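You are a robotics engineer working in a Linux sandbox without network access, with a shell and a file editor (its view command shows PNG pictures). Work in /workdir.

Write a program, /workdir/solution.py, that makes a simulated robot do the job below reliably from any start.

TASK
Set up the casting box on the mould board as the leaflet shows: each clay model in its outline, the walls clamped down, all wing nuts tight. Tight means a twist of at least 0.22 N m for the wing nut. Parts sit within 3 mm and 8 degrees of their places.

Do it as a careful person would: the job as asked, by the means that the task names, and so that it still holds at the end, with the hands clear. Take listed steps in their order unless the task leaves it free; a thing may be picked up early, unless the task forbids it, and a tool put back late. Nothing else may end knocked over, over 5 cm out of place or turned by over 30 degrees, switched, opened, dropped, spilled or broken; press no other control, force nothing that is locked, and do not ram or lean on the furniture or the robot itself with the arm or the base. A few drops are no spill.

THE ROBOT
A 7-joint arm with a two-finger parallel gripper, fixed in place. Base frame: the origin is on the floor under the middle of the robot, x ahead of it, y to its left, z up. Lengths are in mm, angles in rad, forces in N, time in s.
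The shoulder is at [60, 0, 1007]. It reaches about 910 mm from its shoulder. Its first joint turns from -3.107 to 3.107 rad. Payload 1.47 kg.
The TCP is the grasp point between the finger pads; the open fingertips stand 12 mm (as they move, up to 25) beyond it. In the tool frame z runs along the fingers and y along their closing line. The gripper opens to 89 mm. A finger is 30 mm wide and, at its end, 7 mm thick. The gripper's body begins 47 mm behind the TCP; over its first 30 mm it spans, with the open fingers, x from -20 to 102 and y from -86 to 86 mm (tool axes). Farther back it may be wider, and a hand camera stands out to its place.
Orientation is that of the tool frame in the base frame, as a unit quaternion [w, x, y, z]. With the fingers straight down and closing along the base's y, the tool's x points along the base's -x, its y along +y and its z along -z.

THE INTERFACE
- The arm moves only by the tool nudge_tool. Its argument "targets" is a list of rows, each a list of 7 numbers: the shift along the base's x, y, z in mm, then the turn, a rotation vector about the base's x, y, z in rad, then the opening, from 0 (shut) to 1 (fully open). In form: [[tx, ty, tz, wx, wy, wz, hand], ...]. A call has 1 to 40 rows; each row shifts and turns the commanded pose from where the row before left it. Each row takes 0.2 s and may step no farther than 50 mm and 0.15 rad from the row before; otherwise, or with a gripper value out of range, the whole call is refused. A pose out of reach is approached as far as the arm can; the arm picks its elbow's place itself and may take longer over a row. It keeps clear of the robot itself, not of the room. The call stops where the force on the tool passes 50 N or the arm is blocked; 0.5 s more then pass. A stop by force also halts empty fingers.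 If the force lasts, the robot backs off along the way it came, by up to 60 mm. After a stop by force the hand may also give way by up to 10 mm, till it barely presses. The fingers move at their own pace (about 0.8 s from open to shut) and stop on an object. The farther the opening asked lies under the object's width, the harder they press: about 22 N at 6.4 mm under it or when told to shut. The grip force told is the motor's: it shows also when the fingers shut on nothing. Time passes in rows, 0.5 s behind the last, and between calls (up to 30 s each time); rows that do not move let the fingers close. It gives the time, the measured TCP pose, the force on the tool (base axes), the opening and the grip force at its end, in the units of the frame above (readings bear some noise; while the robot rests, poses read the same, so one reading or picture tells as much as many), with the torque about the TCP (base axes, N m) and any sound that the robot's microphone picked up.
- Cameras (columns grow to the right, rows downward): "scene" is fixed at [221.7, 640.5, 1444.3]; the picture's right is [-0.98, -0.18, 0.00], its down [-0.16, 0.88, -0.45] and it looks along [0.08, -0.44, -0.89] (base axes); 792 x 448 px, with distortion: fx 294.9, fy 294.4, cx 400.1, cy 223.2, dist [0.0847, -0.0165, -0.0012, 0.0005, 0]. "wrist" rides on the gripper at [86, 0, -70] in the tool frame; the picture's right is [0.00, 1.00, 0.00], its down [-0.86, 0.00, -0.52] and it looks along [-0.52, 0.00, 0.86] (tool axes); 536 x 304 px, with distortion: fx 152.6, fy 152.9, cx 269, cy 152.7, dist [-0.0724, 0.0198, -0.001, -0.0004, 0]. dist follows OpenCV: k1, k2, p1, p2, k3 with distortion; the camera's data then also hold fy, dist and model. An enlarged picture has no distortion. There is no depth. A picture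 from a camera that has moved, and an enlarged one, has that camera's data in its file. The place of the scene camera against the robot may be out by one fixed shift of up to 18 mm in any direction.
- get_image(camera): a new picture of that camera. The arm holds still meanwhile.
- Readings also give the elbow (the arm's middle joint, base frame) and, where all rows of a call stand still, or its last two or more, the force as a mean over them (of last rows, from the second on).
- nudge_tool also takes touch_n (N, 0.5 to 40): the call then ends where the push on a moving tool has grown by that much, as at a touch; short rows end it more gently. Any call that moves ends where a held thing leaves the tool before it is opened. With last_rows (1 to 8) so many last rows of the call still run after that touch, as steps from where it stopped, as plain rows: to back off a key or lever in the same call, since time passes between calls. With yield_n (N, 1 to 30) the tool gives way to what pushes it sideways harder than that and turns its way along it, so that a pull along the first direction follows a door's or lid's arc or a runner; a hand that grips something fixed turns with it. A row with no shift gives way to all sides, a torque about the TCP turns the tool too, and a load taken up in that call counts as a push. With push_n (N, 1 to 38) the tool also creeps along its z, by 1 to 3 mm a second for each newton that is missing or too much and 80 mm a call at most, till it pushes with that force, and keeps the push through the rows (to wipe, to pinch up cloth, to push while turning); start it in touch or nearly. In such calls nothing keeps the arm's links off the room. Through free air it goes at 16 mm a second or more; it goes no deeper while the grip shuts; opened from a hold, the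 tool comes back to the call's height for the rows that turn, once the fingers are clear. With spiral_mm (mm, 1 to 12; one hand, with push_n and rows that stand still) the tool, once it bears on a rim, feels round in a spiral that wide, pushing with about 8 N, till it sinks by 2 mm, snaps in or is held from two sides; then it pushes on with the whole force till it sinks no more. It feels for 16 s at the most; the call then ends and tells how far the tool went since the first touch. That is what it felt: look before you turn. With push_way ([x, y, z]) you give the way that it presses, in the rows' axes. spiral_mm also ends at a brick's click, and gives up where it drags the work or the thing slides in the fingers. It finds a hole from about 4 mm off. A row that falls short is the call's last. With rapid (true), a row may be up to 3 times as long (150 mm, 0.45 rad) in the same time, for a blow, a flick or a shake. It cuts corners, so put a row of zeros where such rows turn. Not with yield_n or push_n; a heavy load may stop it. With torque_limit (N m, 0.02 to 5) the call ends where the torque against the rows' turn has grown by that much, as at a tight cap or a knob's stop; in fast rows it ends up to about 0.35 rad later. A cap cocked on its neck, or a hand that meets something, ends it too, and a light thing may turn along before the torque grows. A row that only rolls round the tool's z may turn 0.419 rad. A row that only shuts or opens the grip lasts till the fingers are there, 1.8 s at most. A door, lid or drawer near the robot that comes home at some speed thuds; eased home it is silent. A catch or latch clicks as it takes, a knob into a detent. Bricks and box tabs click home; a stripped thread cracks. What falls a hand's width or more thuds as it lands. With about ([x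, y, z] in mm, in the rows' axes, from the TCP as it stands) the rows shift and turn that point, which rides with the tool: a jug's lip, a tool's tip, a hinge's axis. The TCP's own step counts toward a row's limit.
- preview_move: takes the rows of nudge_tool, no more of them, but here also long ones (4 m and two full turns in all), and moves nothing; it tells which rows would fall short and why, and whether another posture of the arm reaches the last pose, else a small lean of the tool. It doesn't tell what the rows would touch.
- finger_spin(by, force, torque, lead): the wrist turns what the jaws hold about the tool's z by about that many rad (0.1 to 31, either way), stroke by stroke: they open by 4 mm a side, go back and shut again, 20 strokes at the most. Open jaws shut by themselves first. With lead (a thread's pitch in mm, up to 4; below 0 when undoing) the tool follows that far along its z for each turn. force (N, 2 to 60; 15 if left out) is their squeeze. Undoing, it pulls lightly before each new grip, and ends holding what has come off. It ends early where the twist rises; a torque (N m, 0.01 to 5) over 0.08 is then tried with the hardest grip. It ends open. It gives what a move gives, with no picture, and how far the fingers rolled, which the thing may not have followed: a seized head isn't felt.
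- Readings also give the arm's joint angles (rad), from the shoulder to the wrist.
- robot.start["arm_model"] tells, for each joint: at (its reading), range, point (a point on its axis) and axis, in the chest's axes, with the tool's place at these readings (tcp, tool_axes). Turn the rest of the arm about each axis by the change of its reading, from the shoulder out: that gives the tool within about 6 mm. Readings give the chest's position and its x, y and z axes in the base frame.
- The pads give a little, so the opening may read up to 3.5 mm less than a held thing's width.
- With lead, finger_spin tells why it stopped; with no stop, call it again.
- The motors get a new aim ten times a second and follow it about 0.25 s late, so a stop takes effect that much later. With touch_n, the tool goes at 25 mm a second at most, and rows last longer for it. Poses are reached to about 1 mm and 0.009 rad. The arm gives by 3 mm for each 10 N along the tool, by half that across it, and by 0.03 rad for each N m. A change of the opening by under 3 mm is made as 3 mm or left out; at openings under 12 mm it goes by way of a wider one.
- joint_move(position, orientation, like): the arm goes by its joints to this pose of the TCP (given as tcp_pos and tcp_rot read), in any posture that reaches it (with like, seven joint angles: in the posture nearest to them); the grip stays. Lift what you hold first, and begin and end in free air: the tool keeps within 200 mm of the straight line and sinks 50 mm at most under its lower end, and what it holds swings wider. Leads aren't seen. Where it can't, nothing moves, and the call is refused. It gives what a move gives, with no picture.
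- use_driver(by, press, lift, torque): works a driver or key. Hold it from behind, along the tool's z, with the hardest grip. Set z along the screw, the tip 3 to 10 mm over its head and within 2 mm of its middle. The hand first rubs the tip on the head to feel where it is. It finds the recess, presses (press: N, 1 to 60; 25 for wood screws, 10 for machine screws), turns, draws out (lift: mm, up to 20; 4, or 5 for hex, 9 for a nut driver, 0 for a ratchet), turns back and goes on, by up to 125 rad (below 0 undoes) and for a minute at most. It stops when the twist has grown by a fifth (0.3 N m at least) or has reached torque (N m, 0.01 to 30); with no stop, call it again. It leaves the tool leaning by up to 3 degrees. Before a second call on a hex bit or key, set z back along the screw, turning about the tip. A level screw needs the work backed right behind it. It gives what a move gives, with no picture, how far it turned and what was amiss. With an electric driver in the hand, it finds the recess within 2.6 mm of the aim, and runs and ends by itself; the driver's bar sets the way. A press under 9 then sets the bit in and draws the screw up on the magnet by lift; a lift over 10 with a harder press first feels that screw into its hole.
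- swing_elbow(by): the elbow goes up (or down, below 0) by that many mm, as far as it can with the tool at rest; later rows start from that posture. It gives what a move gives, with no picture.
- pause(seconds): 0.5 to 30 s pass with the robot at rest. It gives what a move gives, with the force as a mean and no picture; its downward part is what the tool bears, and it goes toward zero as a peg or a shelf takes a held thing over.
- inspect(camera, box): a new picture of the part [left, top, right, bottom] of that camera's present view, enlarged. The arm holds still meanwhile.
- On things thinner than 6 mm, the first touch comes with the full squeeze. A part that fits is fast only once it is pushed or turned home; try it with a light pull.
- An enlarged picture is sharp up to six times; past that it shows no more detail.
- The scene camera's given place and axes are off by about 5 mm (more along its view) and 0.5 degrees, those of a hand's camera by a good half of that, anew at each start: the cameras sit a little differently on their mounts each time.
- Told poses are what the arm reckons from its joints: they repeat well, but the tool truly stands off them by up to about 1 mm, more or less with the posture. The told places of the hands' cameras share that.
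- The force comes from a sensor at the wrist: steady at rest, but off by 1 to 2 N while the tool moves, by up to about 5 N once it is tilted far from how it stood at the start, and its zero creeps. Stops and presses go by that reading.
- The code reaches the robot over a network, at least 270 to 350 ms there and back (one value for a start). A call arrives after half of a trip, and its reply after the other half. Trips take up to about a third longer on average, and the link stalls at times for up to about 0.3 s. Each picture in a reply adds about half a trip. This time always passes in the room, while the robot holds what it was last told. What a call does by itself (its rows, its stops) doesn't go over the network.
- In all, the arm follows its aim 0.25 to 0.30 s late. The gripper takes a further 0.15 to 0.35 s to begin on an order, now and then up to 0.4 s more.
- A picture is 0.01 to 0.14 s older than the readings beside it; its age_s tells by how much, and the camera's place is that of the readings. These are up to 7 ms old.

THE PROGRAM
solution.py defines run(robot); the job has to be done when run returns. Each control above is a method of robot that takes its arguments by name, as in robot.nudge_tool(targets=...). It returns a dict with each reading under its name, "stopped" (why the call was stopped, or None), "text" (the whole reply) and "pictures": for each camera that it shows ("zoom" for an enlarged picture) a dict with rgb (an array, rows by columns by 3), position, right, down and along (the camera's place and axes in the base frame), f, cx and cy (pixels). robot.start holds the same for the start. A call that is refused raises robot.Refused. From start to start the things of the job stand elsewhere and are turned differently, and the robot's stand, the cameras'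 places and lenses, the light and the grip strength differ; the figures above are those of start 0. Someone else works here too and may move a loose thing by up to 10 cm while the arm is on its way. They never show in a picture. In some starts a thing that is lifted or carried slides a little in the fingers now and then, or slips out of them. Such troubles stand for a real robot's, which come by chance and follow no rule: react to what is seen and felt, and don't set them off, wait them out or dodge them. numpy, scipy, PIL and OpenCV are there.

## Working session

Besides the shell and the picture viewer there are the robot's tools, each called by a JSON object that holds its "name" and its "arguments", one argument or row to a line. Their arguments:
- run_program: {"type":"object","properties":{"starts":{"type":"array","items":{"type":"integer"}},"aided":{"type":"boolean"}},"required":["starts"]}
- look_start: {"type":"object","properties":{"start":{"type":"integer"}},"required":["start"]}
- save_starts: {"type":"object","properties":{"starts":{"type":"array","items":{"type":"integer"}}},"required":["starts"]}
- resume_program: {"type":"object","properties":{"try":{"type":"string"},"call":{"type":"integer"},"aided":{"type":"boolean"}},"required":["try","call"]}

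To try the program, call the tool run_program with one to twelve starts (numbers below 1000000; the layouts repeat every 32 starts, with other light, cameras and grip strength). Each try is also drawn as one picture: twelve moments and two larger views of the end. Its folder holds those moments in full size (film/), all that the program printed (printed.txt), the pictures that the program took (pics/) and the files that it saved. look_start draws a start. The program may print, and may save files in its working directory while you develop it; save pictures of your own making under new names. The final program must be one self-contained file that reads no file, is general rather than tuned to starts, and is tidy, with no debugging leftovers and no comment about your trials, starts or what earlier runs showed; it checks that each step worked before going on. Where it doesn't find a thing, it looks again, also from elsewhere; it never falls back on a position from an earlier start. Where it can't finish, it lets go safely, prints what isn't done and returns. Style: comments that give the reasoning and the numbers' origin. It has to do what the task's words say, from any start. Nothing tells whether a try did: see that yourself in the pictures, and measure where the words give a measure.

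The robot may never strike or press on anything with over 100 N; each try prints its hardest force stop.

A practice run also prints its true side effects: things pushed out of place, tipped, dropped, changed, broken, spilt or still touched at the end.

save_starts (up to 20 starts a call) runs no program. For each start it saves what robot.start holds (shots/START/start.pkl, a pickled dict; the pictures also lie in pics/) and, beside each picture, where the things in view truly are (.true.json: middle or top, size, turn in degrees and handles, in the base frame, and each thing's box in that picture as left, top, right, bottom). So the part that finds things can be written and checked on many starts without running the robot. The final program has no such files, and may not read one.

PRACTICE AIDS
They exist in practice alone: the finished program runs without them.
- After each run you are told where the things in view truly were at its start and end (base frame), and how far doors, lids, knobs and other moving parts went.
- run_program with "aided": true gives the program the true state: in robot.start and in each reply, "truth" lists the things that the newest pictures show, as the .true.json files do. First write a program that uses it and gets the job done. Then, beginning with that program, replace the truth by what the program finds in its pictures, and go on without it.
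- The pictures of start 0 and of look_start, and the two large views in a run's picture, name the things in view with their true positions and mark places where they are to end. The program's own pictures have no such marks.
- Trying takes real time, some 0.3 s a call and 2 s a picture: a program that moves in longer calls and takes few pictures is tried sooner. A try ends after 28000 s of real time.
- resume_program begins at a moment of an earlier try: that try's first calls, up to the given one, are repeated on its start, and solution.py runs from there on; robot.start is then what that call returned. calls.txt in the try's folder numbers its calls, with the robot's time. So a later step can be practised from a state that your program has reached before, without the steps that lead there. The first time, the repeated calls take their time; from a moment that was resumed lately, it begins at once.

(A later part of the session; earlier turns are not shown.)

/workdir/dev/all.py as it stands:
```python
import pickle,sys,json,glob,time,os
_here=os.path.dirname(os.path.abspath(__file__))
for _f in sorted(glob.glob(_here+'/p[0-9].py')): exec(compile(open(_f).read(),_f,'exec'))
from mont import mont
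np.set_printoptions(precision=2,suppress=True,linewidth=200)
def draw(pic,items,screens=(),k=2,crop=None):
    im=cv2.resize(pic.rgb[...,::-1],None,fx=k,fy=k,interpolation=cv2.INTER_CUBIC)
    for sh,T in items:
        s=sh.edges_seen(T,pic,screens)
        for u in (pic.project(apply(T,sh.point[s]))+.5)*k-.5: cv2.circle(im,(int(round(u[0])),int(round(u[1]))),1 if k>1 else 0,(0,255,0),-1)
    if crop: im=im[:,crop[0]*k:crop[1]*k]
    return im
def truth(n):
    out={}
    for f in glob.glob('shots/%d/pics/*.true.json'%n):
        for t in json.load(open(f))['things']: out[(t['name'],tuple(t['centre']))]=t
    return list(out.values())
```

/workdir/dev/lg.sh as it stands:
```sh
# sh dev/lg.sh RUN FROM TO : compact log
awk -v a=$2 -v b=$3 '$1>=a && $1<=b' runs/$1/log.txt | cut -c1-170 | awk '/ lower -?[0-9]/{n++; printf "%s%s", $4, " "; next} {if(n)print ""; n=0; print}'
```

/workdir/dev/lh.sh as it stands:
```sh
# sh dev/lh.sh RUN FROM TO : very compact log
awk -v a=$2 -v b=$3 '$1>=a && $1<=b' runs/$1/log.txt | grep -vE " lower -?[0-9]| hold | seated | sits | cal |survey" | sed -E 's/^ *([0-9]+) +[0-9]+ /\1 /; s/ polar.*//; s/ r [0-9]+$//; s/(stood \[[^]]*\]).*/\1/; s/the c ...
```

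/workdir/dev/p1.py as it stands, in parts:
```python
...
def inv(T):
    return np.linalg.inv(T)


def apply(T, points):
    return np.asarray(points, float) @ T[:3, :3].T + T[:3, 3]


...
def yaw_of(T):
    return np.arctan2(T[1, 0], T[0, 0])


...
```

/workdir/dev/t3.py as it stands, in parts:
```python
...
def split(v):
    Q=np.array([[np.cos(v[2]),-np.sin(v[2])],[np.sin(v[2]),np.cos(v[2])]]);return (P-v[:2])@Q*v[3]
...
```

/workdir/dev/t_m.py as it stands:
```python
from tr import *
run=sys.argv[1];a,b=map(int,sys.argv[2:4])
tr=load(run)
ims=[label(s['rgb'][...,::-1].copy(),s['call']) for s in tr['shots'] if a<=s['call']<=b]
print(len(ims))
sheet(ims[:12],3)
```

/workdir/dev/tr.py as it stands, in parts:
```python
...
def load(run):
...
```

```bash
cd /workdir; cat /tmp/f1.txt | cut -c1-170; python3 dev/ev.py 031_start65 031_start66 031_start67 031_start68 031_start69 031_start70 | cut -c1-600
```

```text
1000 0 017_start0 ok ['aside leaf', 'aside bar', 'aside washer', 'aside nut', 'aside nut'] rows 4748 31s
1001 5 021_start5 ok ['aside nut'] rows 4389 18s
1002 6 021_start6 ok ['aside bar', 'aside nut', 'aside nut'] rows 4617 20s
Traceback (most recent call last):
  File "/workdir/dev/fake.py", line 46, in <module>
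    if i>=1000: name,th,rack=LAY[i-1000];n=int(name.split('start')[1])%32
                             ~~~^^^^^^^^
IndexError: list index out of range
1003 timeout
Traceback (most recent call last):
  File "/workdir/dev/fake.py", line 46, in <module>
    if i>=1000: name,th,rack=LAY[i-1000];n=int(name.split('start')[1])%32
                             ~~~^^^^^^^^
IndexError: list index out of range
1004 timeout
Traceback (most recent call last):
  File "/workdir/dev/fake.py", line 46, in <module>
    if i>=1000: name,th,rack=LAY[i-1000];n=int(name.split('start')[1])%32
                             ~~~^^^^^^^^
IndexError: list index out of range
1005 timeout
Traceback (most recent call last):
  File "/workdir/dev/fake.py", line 46, in <module>
    if i>=1000: name,th,rack=LAY[i-1000];n=int(name.split('start')[1])%32
                             ~~~^^^^^^^^
IndexError: list index out of range
1006 timeout
Traceback (most recent call last):
  File "/workdir/dev/fake.py", line 46, in <module>
    if i>=1000: name,th,rack=LAY[i-1000];n=int(name.split('start')[1])%32
                             ~~~^^^^^^^^
IndexError: list index out of range
1007 timeout
Traceback (most recent call last):
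  File "/workdir/dev/fake.py", line 46, in <module>
    if i>=1000: name,th,rack=LAY[i-1000];n=int(name.split('start')[1])%32
                             ~~~^^^^^^^^
IndexError: list index out of range
1008 timeout
Traceback (most recent call last):
  File "/workdir/dev/fake.py", line 46, in <module>
    if i>=1000: name,th,rack=LAY[i-1000];n=int(name.split('start')[1])%32
                             ~~~^^^^^^^^
IndexError: list index out of range
1009 timeout
Traceback (most recent call last):
  File "/workdir/dev/fake.py", line 46, in <module>
    if i>=1000: name,th,rack=LAY[i-1000];n=int(name.split('start')[1])%32
                             ~~~^^^^^^^^
IndexError: list index out of range
1010 timeout
Traceback (most recent call last):
  File "/workdir/dev/fake.py", line 46, in <module>
    if i>=1000: name,th,rack=LAY[i-1000];n=int(name.split('start')[1])%32
                             ~~~^^^^^^^^
IndexError: list index out of range
1011 timeout
Traceback (most recent call last):
  File "/workdir/dev/fake.py", line 46, in <module>
    if i>=1000: name,th,rack=LAY[i-1000];n=int(name.split('start')[1])%32
                             ~~~^^^^^^^^
IndexError: list index out of range
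1012 timeout
Traceback (most recent call last):
  File "/workdir/dev/fake.py", line 46, in <module>
    if i>=1000: name,th,rack=LAY[i-1000];n=int(name.split('start')[1])%32
                             ~~~^^^^^^^^
IndexError: list index out of range
1013 timeout
Traceback (most recent call last):
  File "/workdir/dev/fake.py", line 46, in <module>
    if i>=1000: name,th,rack=LAY[i-1000];n=int(name.split('start')[1])%32
                             ~~~^^^^^^^^
IndexError: list index out of range
1014 timeout
Traceback (most recent call last):
  File "/workdir/dev/fake.py", line 46, in <module>
    if i>=1000: name,th,rack=LAY[i-1000];n=int(name.split('start')[1])%32
                             ~~~^^^^^^^^
IndexError: list index out of range
1015 timeout
Traceback (most recent call last):
  File "/workdir/dev/fake.py", line 46, in <module>
    if i>=1000: name,th,rack=LAY[i-1000];n=int(name.split('start')[1])%32
                             ~~~^^^^^^^^
IndexError: list index out of range
1016 timeout
Traceback (most recent call last):
  File "/workdir/dev/fake.py", line 46, in <module>
    if i>=1000: name,th,rack=LAY[i-1000];n=int(name.split('start')[1])%32
                             ~~~^^^^^^^^
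IndexError: list index out of range
1017 timeout
Traceback (most recent call last):
  File "/workdir/dev/fake.py", line 46, in <module>
    if i>=1000: name,th,rack=LAY[i-1000];n=int(name.split('start')[1])%32
                             ~~~^^^^^^^^
IndexError: list index out of range
1018 timeout
Traceback (most recent call last):
  File "/workdir/dev/fake.py", line 46, in <module>
    if i>=1000: name,th,rack=LAY[i-1000];n=int(name.split('start')[1])%32
                             ~~~^^^^^^^^
IndexError: list index out of range
1019 timeout
0 0 017_start0 ok ['tip owl', 'aside leaf', 'r 621', 'aside long wall', 'tip long wall', 'r 556', 'tip short wall'] 27s
1 1 021_start5 ok ['tip bear', 'r 458', 'aside long wall', 'tip long wall', 'r 375', 'tip short wall'] 42s
2 2 021_start6 ok ['aside owl', 'tip pig', 'r 463', 'aside long wall', 'tip long wall', 'r 413', 'tip short wall'] 41s
3 3 017_start0 ok ['tip paw', 'r 588', 'aside long wall', 'tip long wall', 'r 489', 'aside short wall', 'tip short wall'] 13s
4 4 021_start5 ok ['tip heart', 'r 276', 'tip long wall', 'aside long wall', 'tip long wall', 'r 333', 'aside short wall', 'tip short wall'] 14s
5 5 021_start6 ok ['tip leaf', 'r 230', 'tip long wall', 'r 311', 'aside short wall', 'tip short wall'] 7s
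6 6 017_start0 ok ['tip owl', 'r 705', 'aside long wall', 'tip long wall', 'r 600', 'aside short wall', 'tip short wall'] 7s
7 7 021_start5 ok ['aside owl', 'tip bear', 'r 395', 'tip long wall', 'r 355', 'tip short wall'] 6s
8 8 021_start6 ok ['tip pig', 'r 406', 'aside long wall', 'tip long wall', 'r 507', 'aside short wall', 'tip short wall'] 6s
9 9 017_start0 ok ['tip paw', 'r 574', 'aside long wall', 'tip long wall', 'r 529', 'tip short wall'] 6s
## 031_start65
39 a finger met something on the way o(z746 l0 m1.26) owl [140 -42 38] o(z746 l0 m1.34) F:jaws shut to 27 mm,  o(z746 l0 m1.34) shove o(z746 l0 m1.32) OK
220 short wall [99 14 125] s(z808 l89A m1.16) <808] t90> aside s(z745 l90 m1.26) aside s(z745 l90 m1.12) stood s(z766 l0 m1.31) anew F:short wall slipped o s(z804 l180A m1.04) <804] t0> aside s(z745 l90 m1.29) stood s(z766 l0 m1.33) OK
392 short wall [-183 -8 72] s(z766 l0 m1.31) OK
454 washer [8 0 122] w(z762 l0 m1.17) shove- F:jaws shut to 0 mm, w w(z762 l0 m1.15) shove- F:washer can't be take w(z762 l0 m1.18) shove- F:jaws shut to 0 mm, w w(z762 l0 m1.21) shove- F:washer can't be take LOST stray [ 33 -42 3] 0 [758, 766] away 1
521 washer [128 -74 122] w(z762 l0 m1.19) shove- F:washer can't be take w(z762 l0 m1.23) shove- F:washer can't be take w(z762 l0 m1.21) shove- F:washer can't be take w(z762 l0 m1.24) shove- F:washer can't be take LOST stray [ 33 -42 3] 0 [758, 766] away 1
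592 washer [260 22 38] w(z744 l0 m1.28) OK
624 nut [307 0 114] n(z748 l90 m1.06) stood n(z751 l0 m1.1) OK
693 nut [190 100 40] n(z751 l0 m1.04) OK
## 031_start66
85 paw [159 19 38 ] p(z750 l11A m1.29) <753] t11> F:paw slipped out of f p(z751 l11A m1.26) <753] t12> aside p(z746 l0 m1.3) OK
164 heart [118 -7 38] h(z746 l0 m1.2) aside h(z746 l0 m1.35) OK
223 long wall [-89 75 155] l(z751 l90 m1.1) aside l(z745 l90 m1.26) aside l(z745 l90 m1.27) aside l(z745 l90 m1.27) aside l(z745 l90 m1.26) aside l(z745 l90 m1.27) aside l(z745 l90 m1.27) aside F:too many steps LOST stray [-213 46 -14] 90 [740, 749] away 2
339 short wall [-238 -16 73 ] s(z760 l92A m1.13) <760] t91> aside s(z745 l90 m1.26) stood s(z766 l0 m1.31) OK
## 031_start67
71 pig [373 120 42] p(z745 l0 m1.36) aside p(z745 l0 m1.31) OK
182 long wall [15 -72 95] l(z771 l67A m1.05) <772] t68> F:a finger met somethi l(z771 l68A m1.04) <771] t68> F:a finger met somethi l(z770 l68A m1.05) <771] t68> F:a finger met somethi l(z771 l69A m1.03) <771] t69> F:a finger met somethi LOST stray [ 5 -63 13] 69 [758, 785] away 0
289 the short wall slipped out of the NOTFOUND m1.17 F:no short wall is to  LOST stray [118 14 43] 23 [769, 833] away 30
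421 too many steps LOST stray [219 -30 8] 0 [740, 792] away 1
## 031_start68
39 owl [235 -72 38] o(z746 l0 m1.32) OK
202 short wall [-229 -61 72] s(z762 l90 m1.13) stood s(z766 l0 m1.32) OK
292 washer [99 118 122] NOTFOUND m0.91 F:no washer is to be f LOST F:there is no free pla w(z744 l0 m1.17) F:washer doesn't go in washer [153 179 134] w(z744 l0 m1.28) OK
472 washer [-32 -31 122] w(z762 l0 m1.15) F:jaws shut to 0 mm, w w(z762 l0 m1.07) shove- F:jaws shut to 0 mm, w w(z762 l0 m1.18) shove- F:a finger met somethi F:there is no free way w(z762 l0 m1.19) shove- F:a finger met somethi LOST n(z748 l90 m1.09) aside n(z748 l90 m1.01) nut [345 168 75] n(z750 l1A m1.05) aside n(z750 l0 m1.08) OK
618 nut [219 105 36] n(z747 l123 m1.14) stood n(z748 l90 m1.16) stood n(z750 l0 m1.08) OK
## 031_start69
72 pig [122 7 47] p(z749 l169A m1.23) <747] t169> aside p(z749 l11A m1.35) <747] t169> aside p(z749 l11A m1.36) <747] t169> aside p(z749 l12A m1.34) <747] t169> aside p(z749 l169A m1.35) <747] t169> aside p(z749 l168A m1.35) <747] t169> aside p(z749 l169A m1.32) <747] t169> aside F:too many steps LOST stray [317 151 -11] 169 [735, 759] away 8
254 leaf [161 -17 39] l(z752 l91A m0.9) <753] t90> aside l(z752 l94A m0.79) <753] t90> aside l(z750 l6A m1.34) <748] t174> aside l(z750 l6A m1.33) <748] t174> aside l(z749 l6A m1.34) <748] t174> aside l(z750 l174A m1.33) <748] t174> aside l(z749 l6A m1.34) <748] t174> aside F:too many steps LOST stray [313 -60 -10] 174 [738, 757] away 2
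409 long wall [-7 -2 110 ] l(z775 l99A m1.01) <776] t99> aside l(z744 l90 m1.34) aside l(z744 l90 m1.33) F:long wall touched do aside l(z744 l90 m1.32) aside l(z744 l90 m1.31) aside l(z744 l90 m1.29) aside l(z744 l90 m1.32) aside F:too many steps LOST stray [-196 182 -14] 90 [740, 749] away 2
526 long wall [-177 32 73] l(z772 l180A m1.18) <773] t3> aside l(z754 l90A m1.16) <755] t90> F:there is no free spo F:there is no free spo F:there is no free spo F:there is no free spo LOST F:there is no free spo stray [167 71 239] 90 [983, 1013] away 1
588 no short wall is to be found LOST F:there is no free spo stray [-306 -117 13] 0 [746, 798] away 8
617 a finger met something on the way F:there is no free spo F:there is no free spo F:there is no free spo LOST F:there is no free spo stray [-307 -163 13] 0 [746, 798] away 1
## 031_start70
81 paw [-45 92 63] p(z764 l0 m1.08) OK
114 heart [274 6 37] h(z746 l0 m1.32) OK
146 leaf [89 -13 49] l(z764 l0 m1.27) OK
239 bar [-139 108 135] b(z746 l0 m1.37) OK
297 washer [-53 141 121] w(z744 l0 m1.23) OK
335 washer [175 55 88] w(z744 l0 m1.25) OK
367 washer [-3 -93 122 ] w(z762 l0 m1.2) shove- F:washer can't be take w(z762 l0 m1.19) shove- F:washer can't be take w(z762 l0 m1.2) shove- F:washer can't be take w(z762 l0 m1.19) shove- F:washer can't be take LOST stray [ 58 -90 3] 0 [758, 766] away 0
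427 washer [392 -19 37] w(z744 l0 m1.27) OK
485 nut [-100 117 124] n(z768 l0 m1.02) aside n(z750 l0 m1.1) OK
563 nut [220 -6 36] n(z748 l90 m1.12) stood n(z750 l0 m1.13) OK
609 nut [147 -27 128] n(z766 l90 m1.1) shove- aside n(z748 l90 m1.18) stood n(z750 l0 m1.13) OK
```

```bash
cd /workdir && cat > dev/nat.py <<'E'
"""natural slips: kind, where it was found afterwards"""
import glob,re,pickle,numpy as np,sys
n=0
for f in sorted(glob.glob('runs/*/log.txt')):
    run=f.split('/')[1]
    if run<sys.argv[1]: continue
    L=open(f).read().split('\n');n+=1
    try: B=next(iter(pickle.load(open(f'runs/{run}/trace.pkl','rb'))['states'].values()))['B']
    except Exception: B=None
    for i,l in enumerate(L):
        if 'slipped' in l and 'FAILED' in l and not any('CHAOS drop' in x for x in L[i-3:i]):
            prev=[x for x in L[:i] if re.search(r'^ *\d+ +\d+ +(pick|hold|lower -?\d|anew)',x)][-1].split()
            loc=[x for x in L[:i] if ' locate ' in x][-1];lean=re.search(r'lean (\d+( ASKEW)?)',loc)[1]
            nxt=next((x for x in L[i:] if ' locate ' in x),'');m=re.search(r'(True|False) \[([^\]]*)\].*lean (\d+)',nxt)
            p=m and B is not None and (np.linalg.inv(B)@np.r_[np.array(m[2].split(),float),1])[:3].round().astype(int).tolist()
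            print(run[:3]+'.'+run[9:],l.split()[0],re.search(r'the (.*) slipped',l)[1],'lean',lean,'after',prev[2],int(l.split()[0])-int(prev[0]),'->',m and m[1][0],p,m and m[3])
print(n)
E
python3 dev/nat.py 024
```

```text
Traceback (most recent call last):
  File "/workdir/dev/nat.py", line 13, in <module>
    loc=[x for x in L[:i] if ' locate ' in x][-1];lean=re.search(r'lean (\d+( ASKEW)?)',loc)[1]
                                                       ~~~~~~~~~~~~~~~~~~~~~~~~~~~~~~~~~~~~~^^^
TypeError: 'NoneType' object is not subscriptable
```

```bash
cd /workdir && sh dev/lh.sh 031_start66 223 300; sh dev/lh.sh 031_start67 170 430 | grep -v "^[0-9]* !" | head -80
```

```text
223 CHAOS drop long wall row 20 at [-89 75 155]
224 FAILED the long wall slipped out of the fingers
234 examine [318. 541. 751.] True sups ['0.72/90', '0.60/90'] cov None
234 locate long wall True [318 541. 751. ] moved 82 lean 90 merit [1.1, 1.01]
234 truth [318.0, 540.0, 751] 89 [740.0, 761]
239 pick long wall w 51 gap 51 play 6.0
243 aside [296 529. 825. ]
246 locate long wall True [296 527 745. ] moved 1.4 lean 90 merit [1.26, 1.11]
246 truth [297.0, 529.0, 744] 90 [740.0, 749]
251 pick long wall w 51 gap 51 play 6.0
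255 aside [297 529. 826]
257 locate long wall True [296 529 745. ] moved 0.7 lean 90 merit [1.27, 1.12]
257 truth [298.0, 530.0, 744] 90 [740.0, 749]
262 pick long wall w 51 gap 51 play 6.0
266 aside [296 529 825]
268 locate long wall True [297 529 745. ] moved 1.1 lean 90 merit [1.27, 1.12]
268 truth [298.0, 530.0, 744] 90 [740.0, 749]
273 pick long wall w 51 gap 51 play 6.0
277 aside [297 529 825]
279 locate long wall True [297 529 745. ] moved 0.7 lean 90 merit [1.26, 1.12]
279 truth [298.0, 531.0, 744] 90 [740.0, 749]
284 pick long wall w 51 gap 51 play 6.0
288 aside [296 529. 825]
290 locate long wall True [297 529 745. ] moved 0.5 lean 90 merit [1.27, 1.12]
290 truth [298.0, 530.0, 744] 90 [740.0, 749]
295 pick long wall w 51 gap 51 play 6.0
299 aside [297 529 825]
173 == installed long wall
175 locate long wall True [180 470. 771] moved 0.6 lean 0 merit [1.07, 0.93]
180 pick long wall w 8.6 gap 8.8 play 7.0
182 CHAOS drop long wall row 28 at [ 15 -72 95]
183 FAILED the long wall slipped out of the fingers
194 examine [379. 228. 784.] True sups ['0.64/90', '0.80/67'] cov 0.89
194 locate long wall True [376 227 771] moved 16 lean 67 ASKEW merit [1.05, 0.95]
194 truth [377.0, 228.0, 772] 68 [758.0, 786]
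197 lower(pick) 6.2
197 FAILED a finger met something on the way down to the long wall
207 examine [378. 227. 772.] True sups ['0.63/90', '0.80/68'] cov 0.89
207 locate long wall True [376 227 771] moved 0.4 lean 68 ASKEW merit [1.04, 0.92]
207 truth [376.0, 227.0, 771] 68 [758.0, 785]
210 lower(pick) 6.1
210 FAILED a finger met something on the way down to the long wall
221 examine [377. 226. 771.] True sups ['0.64/90', '0.78/68'] cov 0.90
221 locate long wall True [376 226 770] moved 0.5 lean 68 ASKEW merit [1.05, 0.96]
221 truth [376.0, 227.0, 771] 68 [758.0, 785]
224 lower(pick) 6.0
224 FAILED a finger met something on the way down to the long wall
234 examine [377. 226. 771.] True sups ['0.62/90', '0.80/69'] cov 0.89
234 locate long wall True [375 226 771. ] moved 0.4 lean 69 ASKEW merit [1.03, 0.9]
234 truth [376.0, 227.0, 771] 69 [758.0, 785]
237 lower(pick) 6.1
237 FAILED a finger met something on the way down to the long wall
237 CHAOS LOST long wall a finger met something on the way down to the long wall
242 stray [ 5.3 -63 13] 69 [758.0, 785] away 0
247 locate short wall True [145 440 771] moved 0.4 lean 0 merit [1.05, 0.95]
252 pick short wall w 8.6 gap 8.8 play 7.0
288 anew gap 0.0
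289 FAILED the short wall slipped out of the fingers
300 examine [488. 336. 784.] False sups ['0.28/21'] cov 0.02
306 examine [505. 190. 831.] False sups ['0.44/0', '0.40/5'] cov 0.21
317 examine [523. 196. 784.] False sups ['0.40/11'] cov 0.25
324 examine [525. 207. 831.] False sups ['0.39/0', '0.82/22'] cov 0.28
324 locate short wall False [506 205 830] moved 0.0 lean 1 ASKEW merit [1.17, 1.11]
324 FAILED no short wall is to be found
324 CHAOS LOST short wall no short wall is to be found
328 stray [118 14 43] 23 [769.0, 833] away 30
333 locate short wall True [109 411 771] moved 0.5 lean 0 merit [1.2, 1.04]
338 pick short wall w 8.6 gap 8.8 play 6.0
343 aside [549 98 855]
346 locate short wall True [550. 99 765] moved 0.9 lean 0 merit [1.34, 1.18]
351 pick short wall w 8.6 gap 8.8 play 6.0
355 aside [550. 99 855]
357 locate short wall True [550 98 765] moved 0.5 lean 0 merit [1.34, 1.16]
362 pick short wall w 8.6 gap 8.8 play 6.0
366 aside [549 99 854]
368 locate short wall True [550 99 765] moved 0.7 lean 0 merit [1.33, 1.12]
373 pick short wall w 8.6 gap 8.8 play 6.0
377 aside [550. 99. 854]
379 locate short wall True [550. 98 765] moved 0.6 lean 0 merit [1.33, 1.17]
384 pick short wall w 8.6 gap 8.8 play 6.0
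388 aside [549 99 855]
390 locate short wall True [550 98 765] moved 0.5 lean 0 merit [1.32, 1.16]
395 pick short wall w 8.6 gap 8.8 play 6.0
399 aside [549 99 855]
401 locate short wall True [551 99 765] moved 0.7 lean 0 merit [1.33, 1.16]
406 pick short wall w 8.6 gap 8.8 play 6.0
410 aside [549 99 855]
412 locate short wall True [550 98 765] moved 0.5 lean 0 merit [1.33, 1.16]
417 pick short wall w 8.6 gap 8.8 play 6.0
421 aside [550 99 855. ]
421 FAILED too many steps
421 CHAOS LOST short wall too many steps
425 stray [219 -30 8.1] 0 [740.0, 792] away 1
427 end, cpu 265
```

```bash
cd /workdir && sed -i "s/lean=re.search(r'lean (\\\\d+( ASKEW)?)',loc)\[1\]/lean=(re.search(r'lean (\\\\d+( ASKEW)?)',loc) or '??')[1]/" dev/nat.py && python3 dev/nat.py 024; python3 dev/t_m.py 031_start67 186 196; cp /tmp/m.png /tmp/m1.png; sh dev/lg.sh 031_start67 250 290
```

```text
026.13 480 nut lean ? after pick 2 -> None None None
026.14 544 nut lean ? after lower 11 -> None None None
026.15 309 nut lean ? after pick 2 -> None None None
026.15 503 nut lean ? after pick 2 -> None None None
026.16 233 washer lean ? after pick 2 -> None None None
026.19 466 nut lean ? after lower 42 -> None None None
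026.19 566 nut lean ? after pick 2 -> None None None
026.5 57 bear lean ? after pick 2 -> None None None
026.5 501 nut lean ? after pick 2 -> None None None
4
 252  709 pick short wall w 8.6 gap 8.8 play 7.0 polar [-0.86, -0.0, -0.0] J3 -0.01
 254  716  hold [ 0.5  0.2 -0.1  0.   0.2  0. ] sup 0.88
25.8 21.9 22.9 20.9 21.7 20.5 19.7 19.7 24.6 20.5 21.8 17.5 20.2 12.6 0.9 
 288  784  anew gap 0.0
 289  785   FAILED the short wall slipped out of the fingersTraceback (most recent call last):
  File "/workdir/dev/nat.py", line 12, in <module>
    prev=[x for x in L[:i] if re.search(r'^ *\d+ +\d+ +(pick|hold|lower -?\d|anew)',x)][-1].split()
         ~~~~~~~~~~~~~~~~~~~~~~~~~~~~~~~~~~~~~~~~~~~~~~~~~~~~~~~~~~~~~~~~~~~~~~~~~~~~~~^^^^
IndexError: list index out of range
```

View /tmp/m1.png

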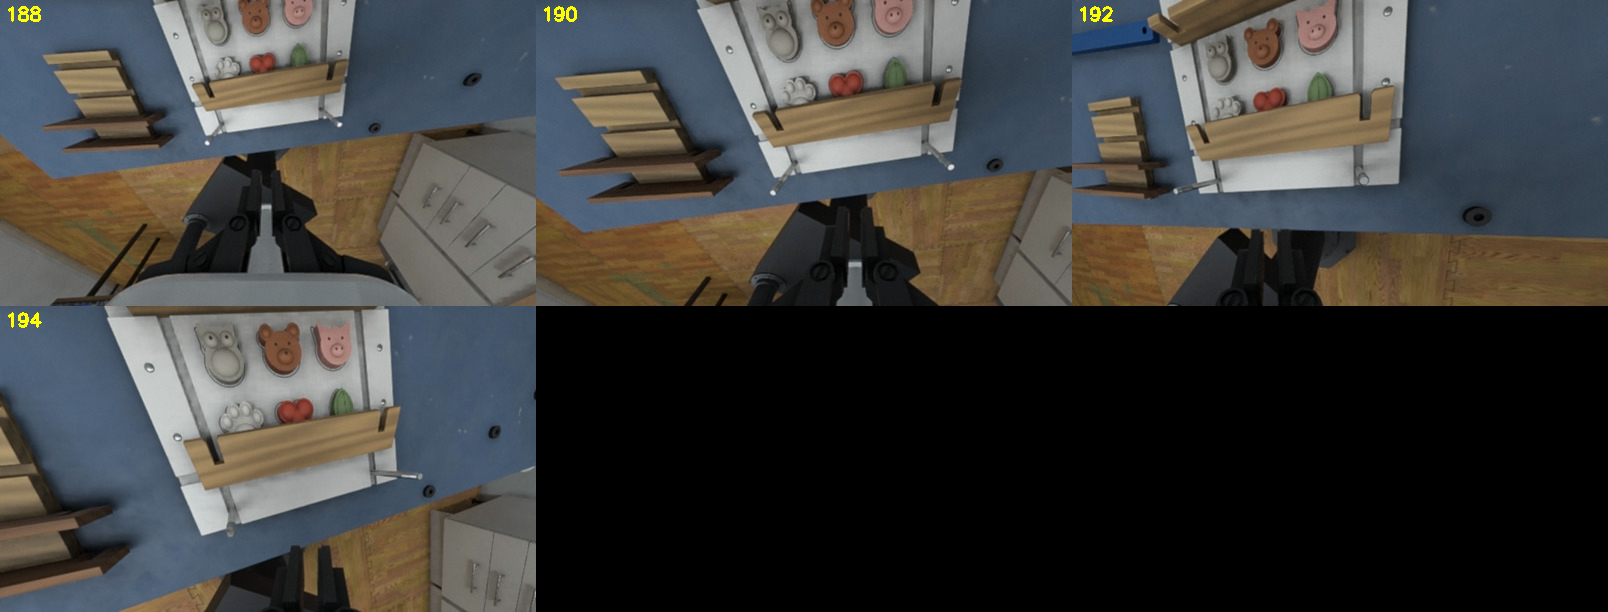

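```bash
cd /workdir && cat > dev/nat.py <<'E'
"""natural slips: kind, where it was found afterwards"""
import glob,re,pickle,numpy as np,sys
n=0
for f in sorted(glob.glob('runs/*/log.txt')):
    run=f.split('/')[1]
    if run<sys.argv[1]: continue
    L=open(f).read().split('\n');n+=1
    try: B=next(iter(pickle.load(open(f'runs/{run}/trace.pkl','rb'))['states'].values()))['B']
    except Exception: B=None
    for i,l in enumerate(L):
        if 'slipped' in l and 'FAILED' in l and not any('CHAOS drop' in x for x in L[i-3:i]):
            prev=([x for x in L[:i] if re.search(r'^ *\d+ +\d+ +(pick|hold|locate|lower -?\d|anew)',x)] or ['0 0 ?'])[-1].split()
            nxt=next((x for x in L[i:] if ' locate ' in x),'');m=re.search(r'(True|False) \[([^\]]*)\](.*lean (\d+))?',nxt)
            p=m and B is not None and (np.linalg.inv(B)@np.r_[np.array(m[2].split(),float),1])[:3].round().astype(int).tolist()
            print(run[:3]+'.'+run[9:],l.split()[0],re.search(r'the (.*) slipped',l)[1],'after',prev[2],'->',m and m[1][0],p,m and m[4])
print(n)
E
python3 dev/nat.py 016; ls runs | cut -c1-3 | uniq -c | tr '\n' ' '
```

```text
022.2 482 bar after locate -> T False None
022.2 632 nut after pick -> T False None
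022.3 256 long wall after pick -> T [178, 29, 14] None
022.3 394 long wall after locate -> T [336, 6, 14] None
022.4 366 nut after pick -> T False None
022.5 418 short wall after locate -> T False None
022.5 625 nut after pick -> T False None
022.6 56 bear after locate -> T False None
022.7 189 bar after locate -> T False None
022.7 308 nut after pick -> T False None
023.12 199 bar after locate -> T False None
023.13 138 long wall after locate -> T False None
023.13 370 nut after pick -> F False None
023.3 377 nut after pick -> T False None
023.3 456 nut after pick -> T False None
023.5 447 nut after pick -> T False None
023.5 540 nut after pick -> F False None
026.13 480 nut after pick -> T False None
026.14 544 nut after locate -> T False None
026.15 309 nut after pick -> T False None
026.15 503 nut after pick -> T False None
026.16 233 washer after pick -> T False None
026.19 466 nut after locate -> T False None
026.19 566 nut after pick -> T False None
026.5 57 bear after pick -> T False None
026.5 501 nut after pick -> T False None
027.32 41 owl after locate -> T False None
027.34 88 bear after locate -> T [250, 13, -12] None
027.34 407 short wall after lower -> T [-23, -80, 21] None
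027.35 660 short wall after locate -> T False None
027.35 709 short wall after hold -> T False None
027.35 981 nut after pick -> None None None
027.36 707 nut after locate -> T False None
027.36 846 nut after pick -> T False None
027.37 909 nut after locate -> T False None
027.39 482 washer after pick -> T False None
027.39 697 nut after locate -> T False None
028.41 177 heart after locate -> T [411, 93, -12] 0
028.41 246 long wall after locate -> T [262, -37, 8] 2
028.42 350 short wall after pick -> T [140, 223, -14] 90
028.42 453 nut after locate -> None None None
028.43 361 short wall after pick -> T [317, 172, 14] 0
029.45 42 owl after locate -> T [391, 90, -12] 0
029.45 374 short wall after locate -> T [-327, -101, 14] 0
029.45 459 short wall after anew -> T [155, 9, 5] 90
029.45 537 short wall after anew -> T [141, 15, 5] 90
029.46 54 owl after pick -> T [-115, 29, 6] 0
029.46 65 owl after locate -> T [-118, 25, 6] 0
029.46 245 short wall after locate -> T [-342, -76, 14] 0
029.46 296 short wall after pick -> T [348, 76, -13] 90
030.51 95 heart after locate -> T [119, -160, -12] 0
030.51 516 nut after locate -> T [281, 26, -10] 90
030.51 558 nut after pick -> T [254, -48, -11] 123
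030.51 584 nut after pick -> T [258, -59, -10] 90
030.51 645 nut after pick -> T [362, -55, -7] 0
031.65 323 short wall after anew -> T [112, 1, 46] 180
031.66 103 paw after locate -> T [226, 14, -7] 11
031.67 289 short wall after anew -> F [112, 13, 73] 1
52
      1 002       1 003       1 004       1 005       1 006       1 007       1 008       1 009       1 010       1 011       1 012       1 013       3 014       3 015       2 016       1 017       1 018       1 019       1 020       8 021       6 022       8 023       1 024       1 025       8 026       8 027       4 028       4 029       6 030       6 031 
```

```bash
cd /workdir && sh dev/lg.sh 031_start65 262 345 | cut -c1-150; python3 dev/t_m.py 031_start65 276 336
```

```text
25.0 
 264  689  aside [612.3 233.9 825.5]
 266  694 locate short wall True [612.6 234.  745.1] moved 0.2 lean 90 merit [1.12, 1.0] r 600
 266  694    truth [614.0, 234.0, 744.0] 90 [740.0, 749.0]
 271  712 pick short wall w 18.6 gap 18.7 play 1.8 polar [1.8, 0.69, 0.1] J3 -0.03
23.1 
 279  736  stood [715.  220.4 766.6] [ 0.5  0.8 -0.   1.2  0.   1.2 -0. ]
 281  739 locate short wall True [716.7 220.5 766.6] moved 1.7 lean 0 merit [1.31, 1.09] r 693
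 286  753 pick short wall w 8.6 gap 8.8 play 7.0 polar [1.44, 0.0, 0.0] J3 -0.25
 288  759  hold [-0.7 -0.1 -0.1  0.   0.2 -0. ] sup 0.89
29.7 21.7 22.0 21.5 21.7 20.8 22.4 22.1 21.8 20.7 23.7 22.1 22.8 22.6 7.1 
 322  823  anew gap 0.0
 323  824   FAILED the short wall slipped out of the fingers
 333  849   examine [423. 266. 785.] True sups ['0.50/0', '0.77/180'] cov 0.48
 333  849 locate short wall True [425.1 267.4 804.2] moved 72.5 lean 180 ASKEW merit [1.04, 1.01] r 452
 333  849    truth [426.0, 267.0, 804.0] 0 [778.0, 830.0]
 338  873 pick short wall w 8.6 gap 8.8 play 5.0 polar [-0.16, -0.0, 0.0] J3 0.38
24.7 
 344  892  aside [554.8 257.4 866.4]
6
```

View /tmp/m.png

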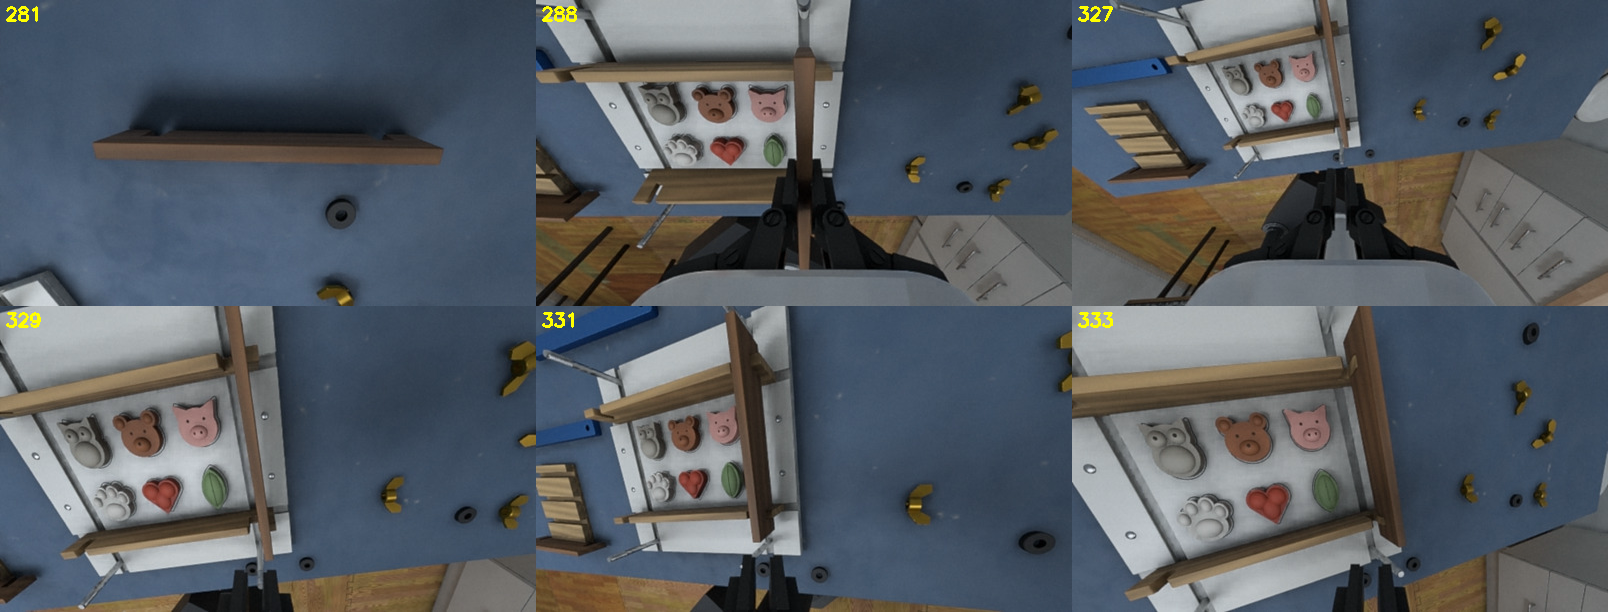

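```bash
cd /workdir && cat > dev/t_tr.py <<'E'
"""python3 dev/t_tr.py RUN FROM TO word : truth in the board frame"""
from tr import *
run=sys.argv[1];a,b=map(int,sys.argv[2:4]);tr=load(run);B=tr['states']['survey']['B'];last=None
for s in tr['shots']:
    if a<=s['call']<=b:
        o=sorted((t['name'][:5],apply(inv(B),t['centre']).round().astype(int).tolist(),t['tilt'],round(t['yaw']-np.degrees(yaw_of(B)))) for t in s['truth'] or [] if sys.argv[4] in t['name'] and np.abs(apply(inv(B),t['centre'])[:2]).max()<150)
        if o and o!=last: print(s['call'],o);last=o
E
python3 dev/t_tr.py 031_start65 200 400 wall; python3 dev/t_tr.py 029_start45 380 560 wall | head -20; for r in runs/026* runs/030* runs/031*; do grep -A40 "pick short wall w 8" $r/log.txt | awk '/pick/{printf "| "} / lower -?[0-9]/{printf "%s ",$4} /seated|aside/{printf "S "}' | cut -c1-200; echo; done | head -30
```

```text
205 [('long ', [0, -71, 50], 0, 0), ('long ', [0, 72, 19], 0, 0)]
210 [('long ', [0, -71, 19], 0, 0), ('long ', [0, 72, 19], 0, 0)]
225 [('long ', [0, -78, 19], 19, 0), ('long ', [0, 72, 19], 0, 0), ('short', [99, 7, 49], 90, -84)]
249 [('long ', [0, -78, 19], 19, 0), ('long ', [0, 72, 19], 0, 0)]
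288 [('long ', [0, -78, 19], 19, 0), ('long ', [0, 72, 19], 0, 0), ('short', [100, 0, 96], 0, 90)]
327 [('long ', [0, -71, 19], 0, 0), ('long ', [2, 72, 19], 0, 0), ('short', [113, 1, 45], 0, 90)]
346 [('long ', [0, -71, 19], 0, 0), ('long ', [2, 72, 19], 0, 0)]
375 [('long ', [0, -71, 19], 0, 0), ('long ', [2, 72, 19], 0, 0), ('short', [100, 0, 95], 0, -90)]
380 [('long ', [0, -71, 19], 0, 0), ('long ', [1, 73, 19], 0, 0), ('short', [100, 1, 19], 0, -90)]
390 [('long ', [-102, 88, 13], 72, -6), ('short', [-101, -31, 4], 90, -58)]
401 [('long ', [-102, 88, 13], 72, -6)]
424 [('long ', [-102, 88, 13], 72, -6), ('short', [100, 0, 97], 0, -90)]
464 [('long ', [-102, 88, 13], 72, -6)]
502 [('long ', [-102, 88, 13], 72, -6), ('short', [99, -1, 97], 0, -90)]
541 [('long ', [-102, 88, 13], 72, -6), ('short', [142, 17, 6], 69, -110)]
550 [('long ', [-102, 88, 13], 72, -6)]
| 3.8 S | 5.0 4.7 S | 4.5 S | 5.0 5.0 S | 28.4 28.5 3.5 S | 3.7 S 

| 4.7 S | 4.7 S | 24.5 S | 4.3 S | 4.1 S | 3.8 S | 24.5 S | 4.0 S 

| 4.9 4.8 S | 4.4 S | 4.2 S | 3.4 S | 3.6 S | 3.4 S | 4.1 S 

| 5.7 5.6 S | 8.3 4.5 S | 4.4 S | 3.8 S | 3.9 S | | 28.7 28.5 29.5 29.6 5.9 

| 4.5 S | 4.4 S | 19.0 3.9 S | 17.6 4.1 S | | 3.7 S | 4.9 3.3 S 

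| 7.6 3.9 S | 4.3 S | 18.5 18.4 18.9 18.4 18.3 4.0 S | 25.2 S | 4.1 S | 3.8 S | 5.3 3.5 

| 4.4 S | 4.4 S | 4.5 S | 3.9 S | 3.7 S | 3.4 S 

| 4.1 S | 4.1 S | 4.5 S | 4.5 S | 28.2 28.2 28.2 28.2 27.6 27.6 27.9 28.1 28.1 28.2 27.4 27.5 28.1 28.1 28.5 28.5 28.4 

| 3.9 S | 3.9 S | 4.4 S | 16.6 4.5 S | | | 24.9 | 29.5 29.5 

| 4.1 S | 4.1 S | 4.4 S | 17.9 4.2 S | | | 4.0 S 

| 4.1 S | 2.6 S | 4.8 S | 25.0 S | 4.3 S | | | 28.9 29.1 29.4 

| 6.7 6.5 6.2 6.2 S | 3.6 S | 4.2 S | 4.5 S | 5.5 5.4 S | | 5.6 5.6 S 

| 4.2 S | 4.7 S | 4.5 S | 24.6 S | 4.4 S | | 4.2 S | 


| | 24.8 S | 25.0 S | 23.1 | 29.7 21.7 22.0 21.5 21.7 20.8 22.4 22.1 21.8 20.7 23.7 22.1 22.8 22.6 7.1 | 24.7 S | 23.2 | 4.2 S | | 4.2 S | 17.2 3.9 S | 3.9 S | 

| | 24.2 S | 24.1 | 4.1 S | 4.4 S 
```

```bash
cd /workdir && grep -B1 -A1 " anew " runs/*/log.txt | cut -c6-120 | grep -v "^$" | head -70; sed -n 316,326p runs/031_start65/calls.txt | cut -c1-400
```

```text
025_start10/log.txt- 165  395   lower 7.5 True err [0.21, -0.07, -0.03]
025_start10/log.txt: 168  400  anew gap 8.9
025_start10/log.txt- 170  401  hold [-0.1 -0.  -0.1  0.  -0.3 -0. ] sup 0.68
025_start10/log.txt- 252  567   lower 8.5 True err [0.63, -0.59, -0.24]
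025_start10/log.txt: 255  573  anew gap 8.9
025_start10/log.txt- 257  574  hold [-4.  -0.2  1.7 -0.1  4.   0.1] sup 0.78
025_start10/log.txt- 304  675   lower 8.4 True err [0.17, -0.21, 0.15]
025_start10/log.txt: 307  680  anew gap 8.9
025_start10/log.txt- 309  682  hold [-5.1 -0.3  0.2 -0.1  0.5  0.2] sup 0.77
026_start19/log.txt- 187  447   lower 16.4 True err [0.37, -0.41, 0.0]
026_start19/log.txt: 190  452  anew gap 8.7
026_start19/log.txt- 192  453  hold [ 0.3  0.4 -0.1  0.2  0.4  0. ] sup 0.75
027_start32/log.txt- 406  915   lower 12.2 True err [0.32, 0.88, 0.03]
027_start32/log.txt: 409  920  anew gap 8.8
027_start32/log.txt- 411  921  hold [-0.4  0.  -0.2 -0.  -0.1 -0.2] sup 0.80
027_start32/log.txt- 470 1050   lower 11.1 True err [0.35, 0.11, -0.05]
027_start32/log.txt: 473 1054  anew gap 8.8
027_start32/log.txt- 475 1056  hold [ 0.6  0.2 -0.1 -0.  -0.1  0.2] sup 0.64
027_start34/log.txt- 372  790   lower 9.0 True err [0.41, 0.56, 0.01]
027_start34/log.txt: 375  795  anew gap 8.8
027_start34/log.txt- 377  796  hold [ 0.7  0.1  0.1  0.2 -0.2 -0.1] sup 0.77
027_start34/log.txt- 471  979   lower 22.4 True err [-0.13, -0.27, 0.08]
027_start34/log.txt: 474  984  anew gap 8.8
027_start34/log.txt- 476  985  hold [  0.8   0.1 -12.7   0.1  -1.4  -0.1] sup 0.75
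027_start35/log.txt- 702 1358   lower 12.2 True err [0.13, 0.44, -0.01]
027_start35/log.txt: 705 1363  anew gap 8.8
027_start35/log.txt- 707 1364  hold [ 0.1 -0.2 -0.1  0.   0.2 -0. ] sup 0.82
027_start35/log.txt- 751 1454   lower 13.3 True err [-0.23, 0.32, 0.02]
027_start35/log.txt: 754 1459  anew gap 8.8
027_start35/log.txt- 756 1460  hold [-3.   0.1 -0.2  0.2 -0.1  0.1] sup 0.73
027_start37/log.txt- 649 1308   lower 12.0 True err [0.66, 0.09, 0.09]
027_start37/log.txt: 652 1313  anew gap 8.8
027_start37/log.txt- 654 1315  hold [ 0.   0.1 -0.1 -0.   0.3 -0.2] sup 0.71
027_start39/log.txt- 333  763   lower 18.1 True err [0.36, -0.32, 0.01]
027_start39/log.txt: 336  767  anew gap 8.8
027_start39/log.txt- 338  769  hold [-0.5  0.2 -0.2  0.1 -0.2 -0. ] sup 0.75
028_start41/log.txt- 339  855   lower 12.1 True err [0.31, 0.11, -0.1]
028_start41/log.txt: 342  860  anew gap 9.0
028_start41/log.txt- 344  862  hold [ 0.7  0.  -0.1 -0.   0.1 -0.1] sup 0.87
029_start44/log.txt- 373  879   lower 10.6 True err [0.22, -0.14, 0.02]
029_start44/log.txt: 376  884  anew gap 8.8
029_start44/log.txt- 378  886  hold [ 0.5 -0.   0.2  0.2  0.9 -0.1] sup 0.78
029_start44/log.txt- 409  944   lower 12.8 True err [-0.11, -0.07, 0.14]
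029_start44/log.txt: 412  949  anew gap 8.8
029_start44/log.txt- 414  950  hold [-0.2  0.2 -0.2 -0.  -0.5 -0.1] sup 0.80
029_start45/log.txt- 455 1142   lower 0.5 False err [-0.08, 0.47, 0.04]
029_start45/log.txt: 458 1147  anew gap 0.0
029_start45/log.txt- 459 1148   FAILED the short wall slipped out of the fingers
029_start45/log.txt- 533 1319   lower 0.2 False err [-0.38, -0.08, 0.06]
029_start45/log.txt: 536 1324  anew gap 0.0
029_start45/log.txt- 537 1326   FAILED the short wall slipped out of the fingers
031_start65/log.txt- 319  818   lower 7.1 True err [0.07, -0.2, -0.19]
031_start65/log.txt: 322  823  anew gap 0.0
031_start65/log.txt- 323  824   FAILED the short wall slipped out of the fingers
031_start67/log.txt- 285  779   lower 0.9 False err [-0.26, -0.07, -0.05]
031_start67/log.txt: 288  784  anew gap 0.0
031_start67/log.txt- 289  785   FAILED the short wall slipped out of the fingers
316 809.1 s nudge_tool
317 811.0 s nudge_tool
318 813.7 s nudge_tool
319 817.7 s nudge_tool
320 819.5 s nudge_tool
321 821.0 s nudge_tool
322 822.9 s nudge_tool
323 824.4 s nudge_tool
324 826.1 s nudge_tool
325 827.6 s nudge_tool
326 830.1 s nudge_tool
```

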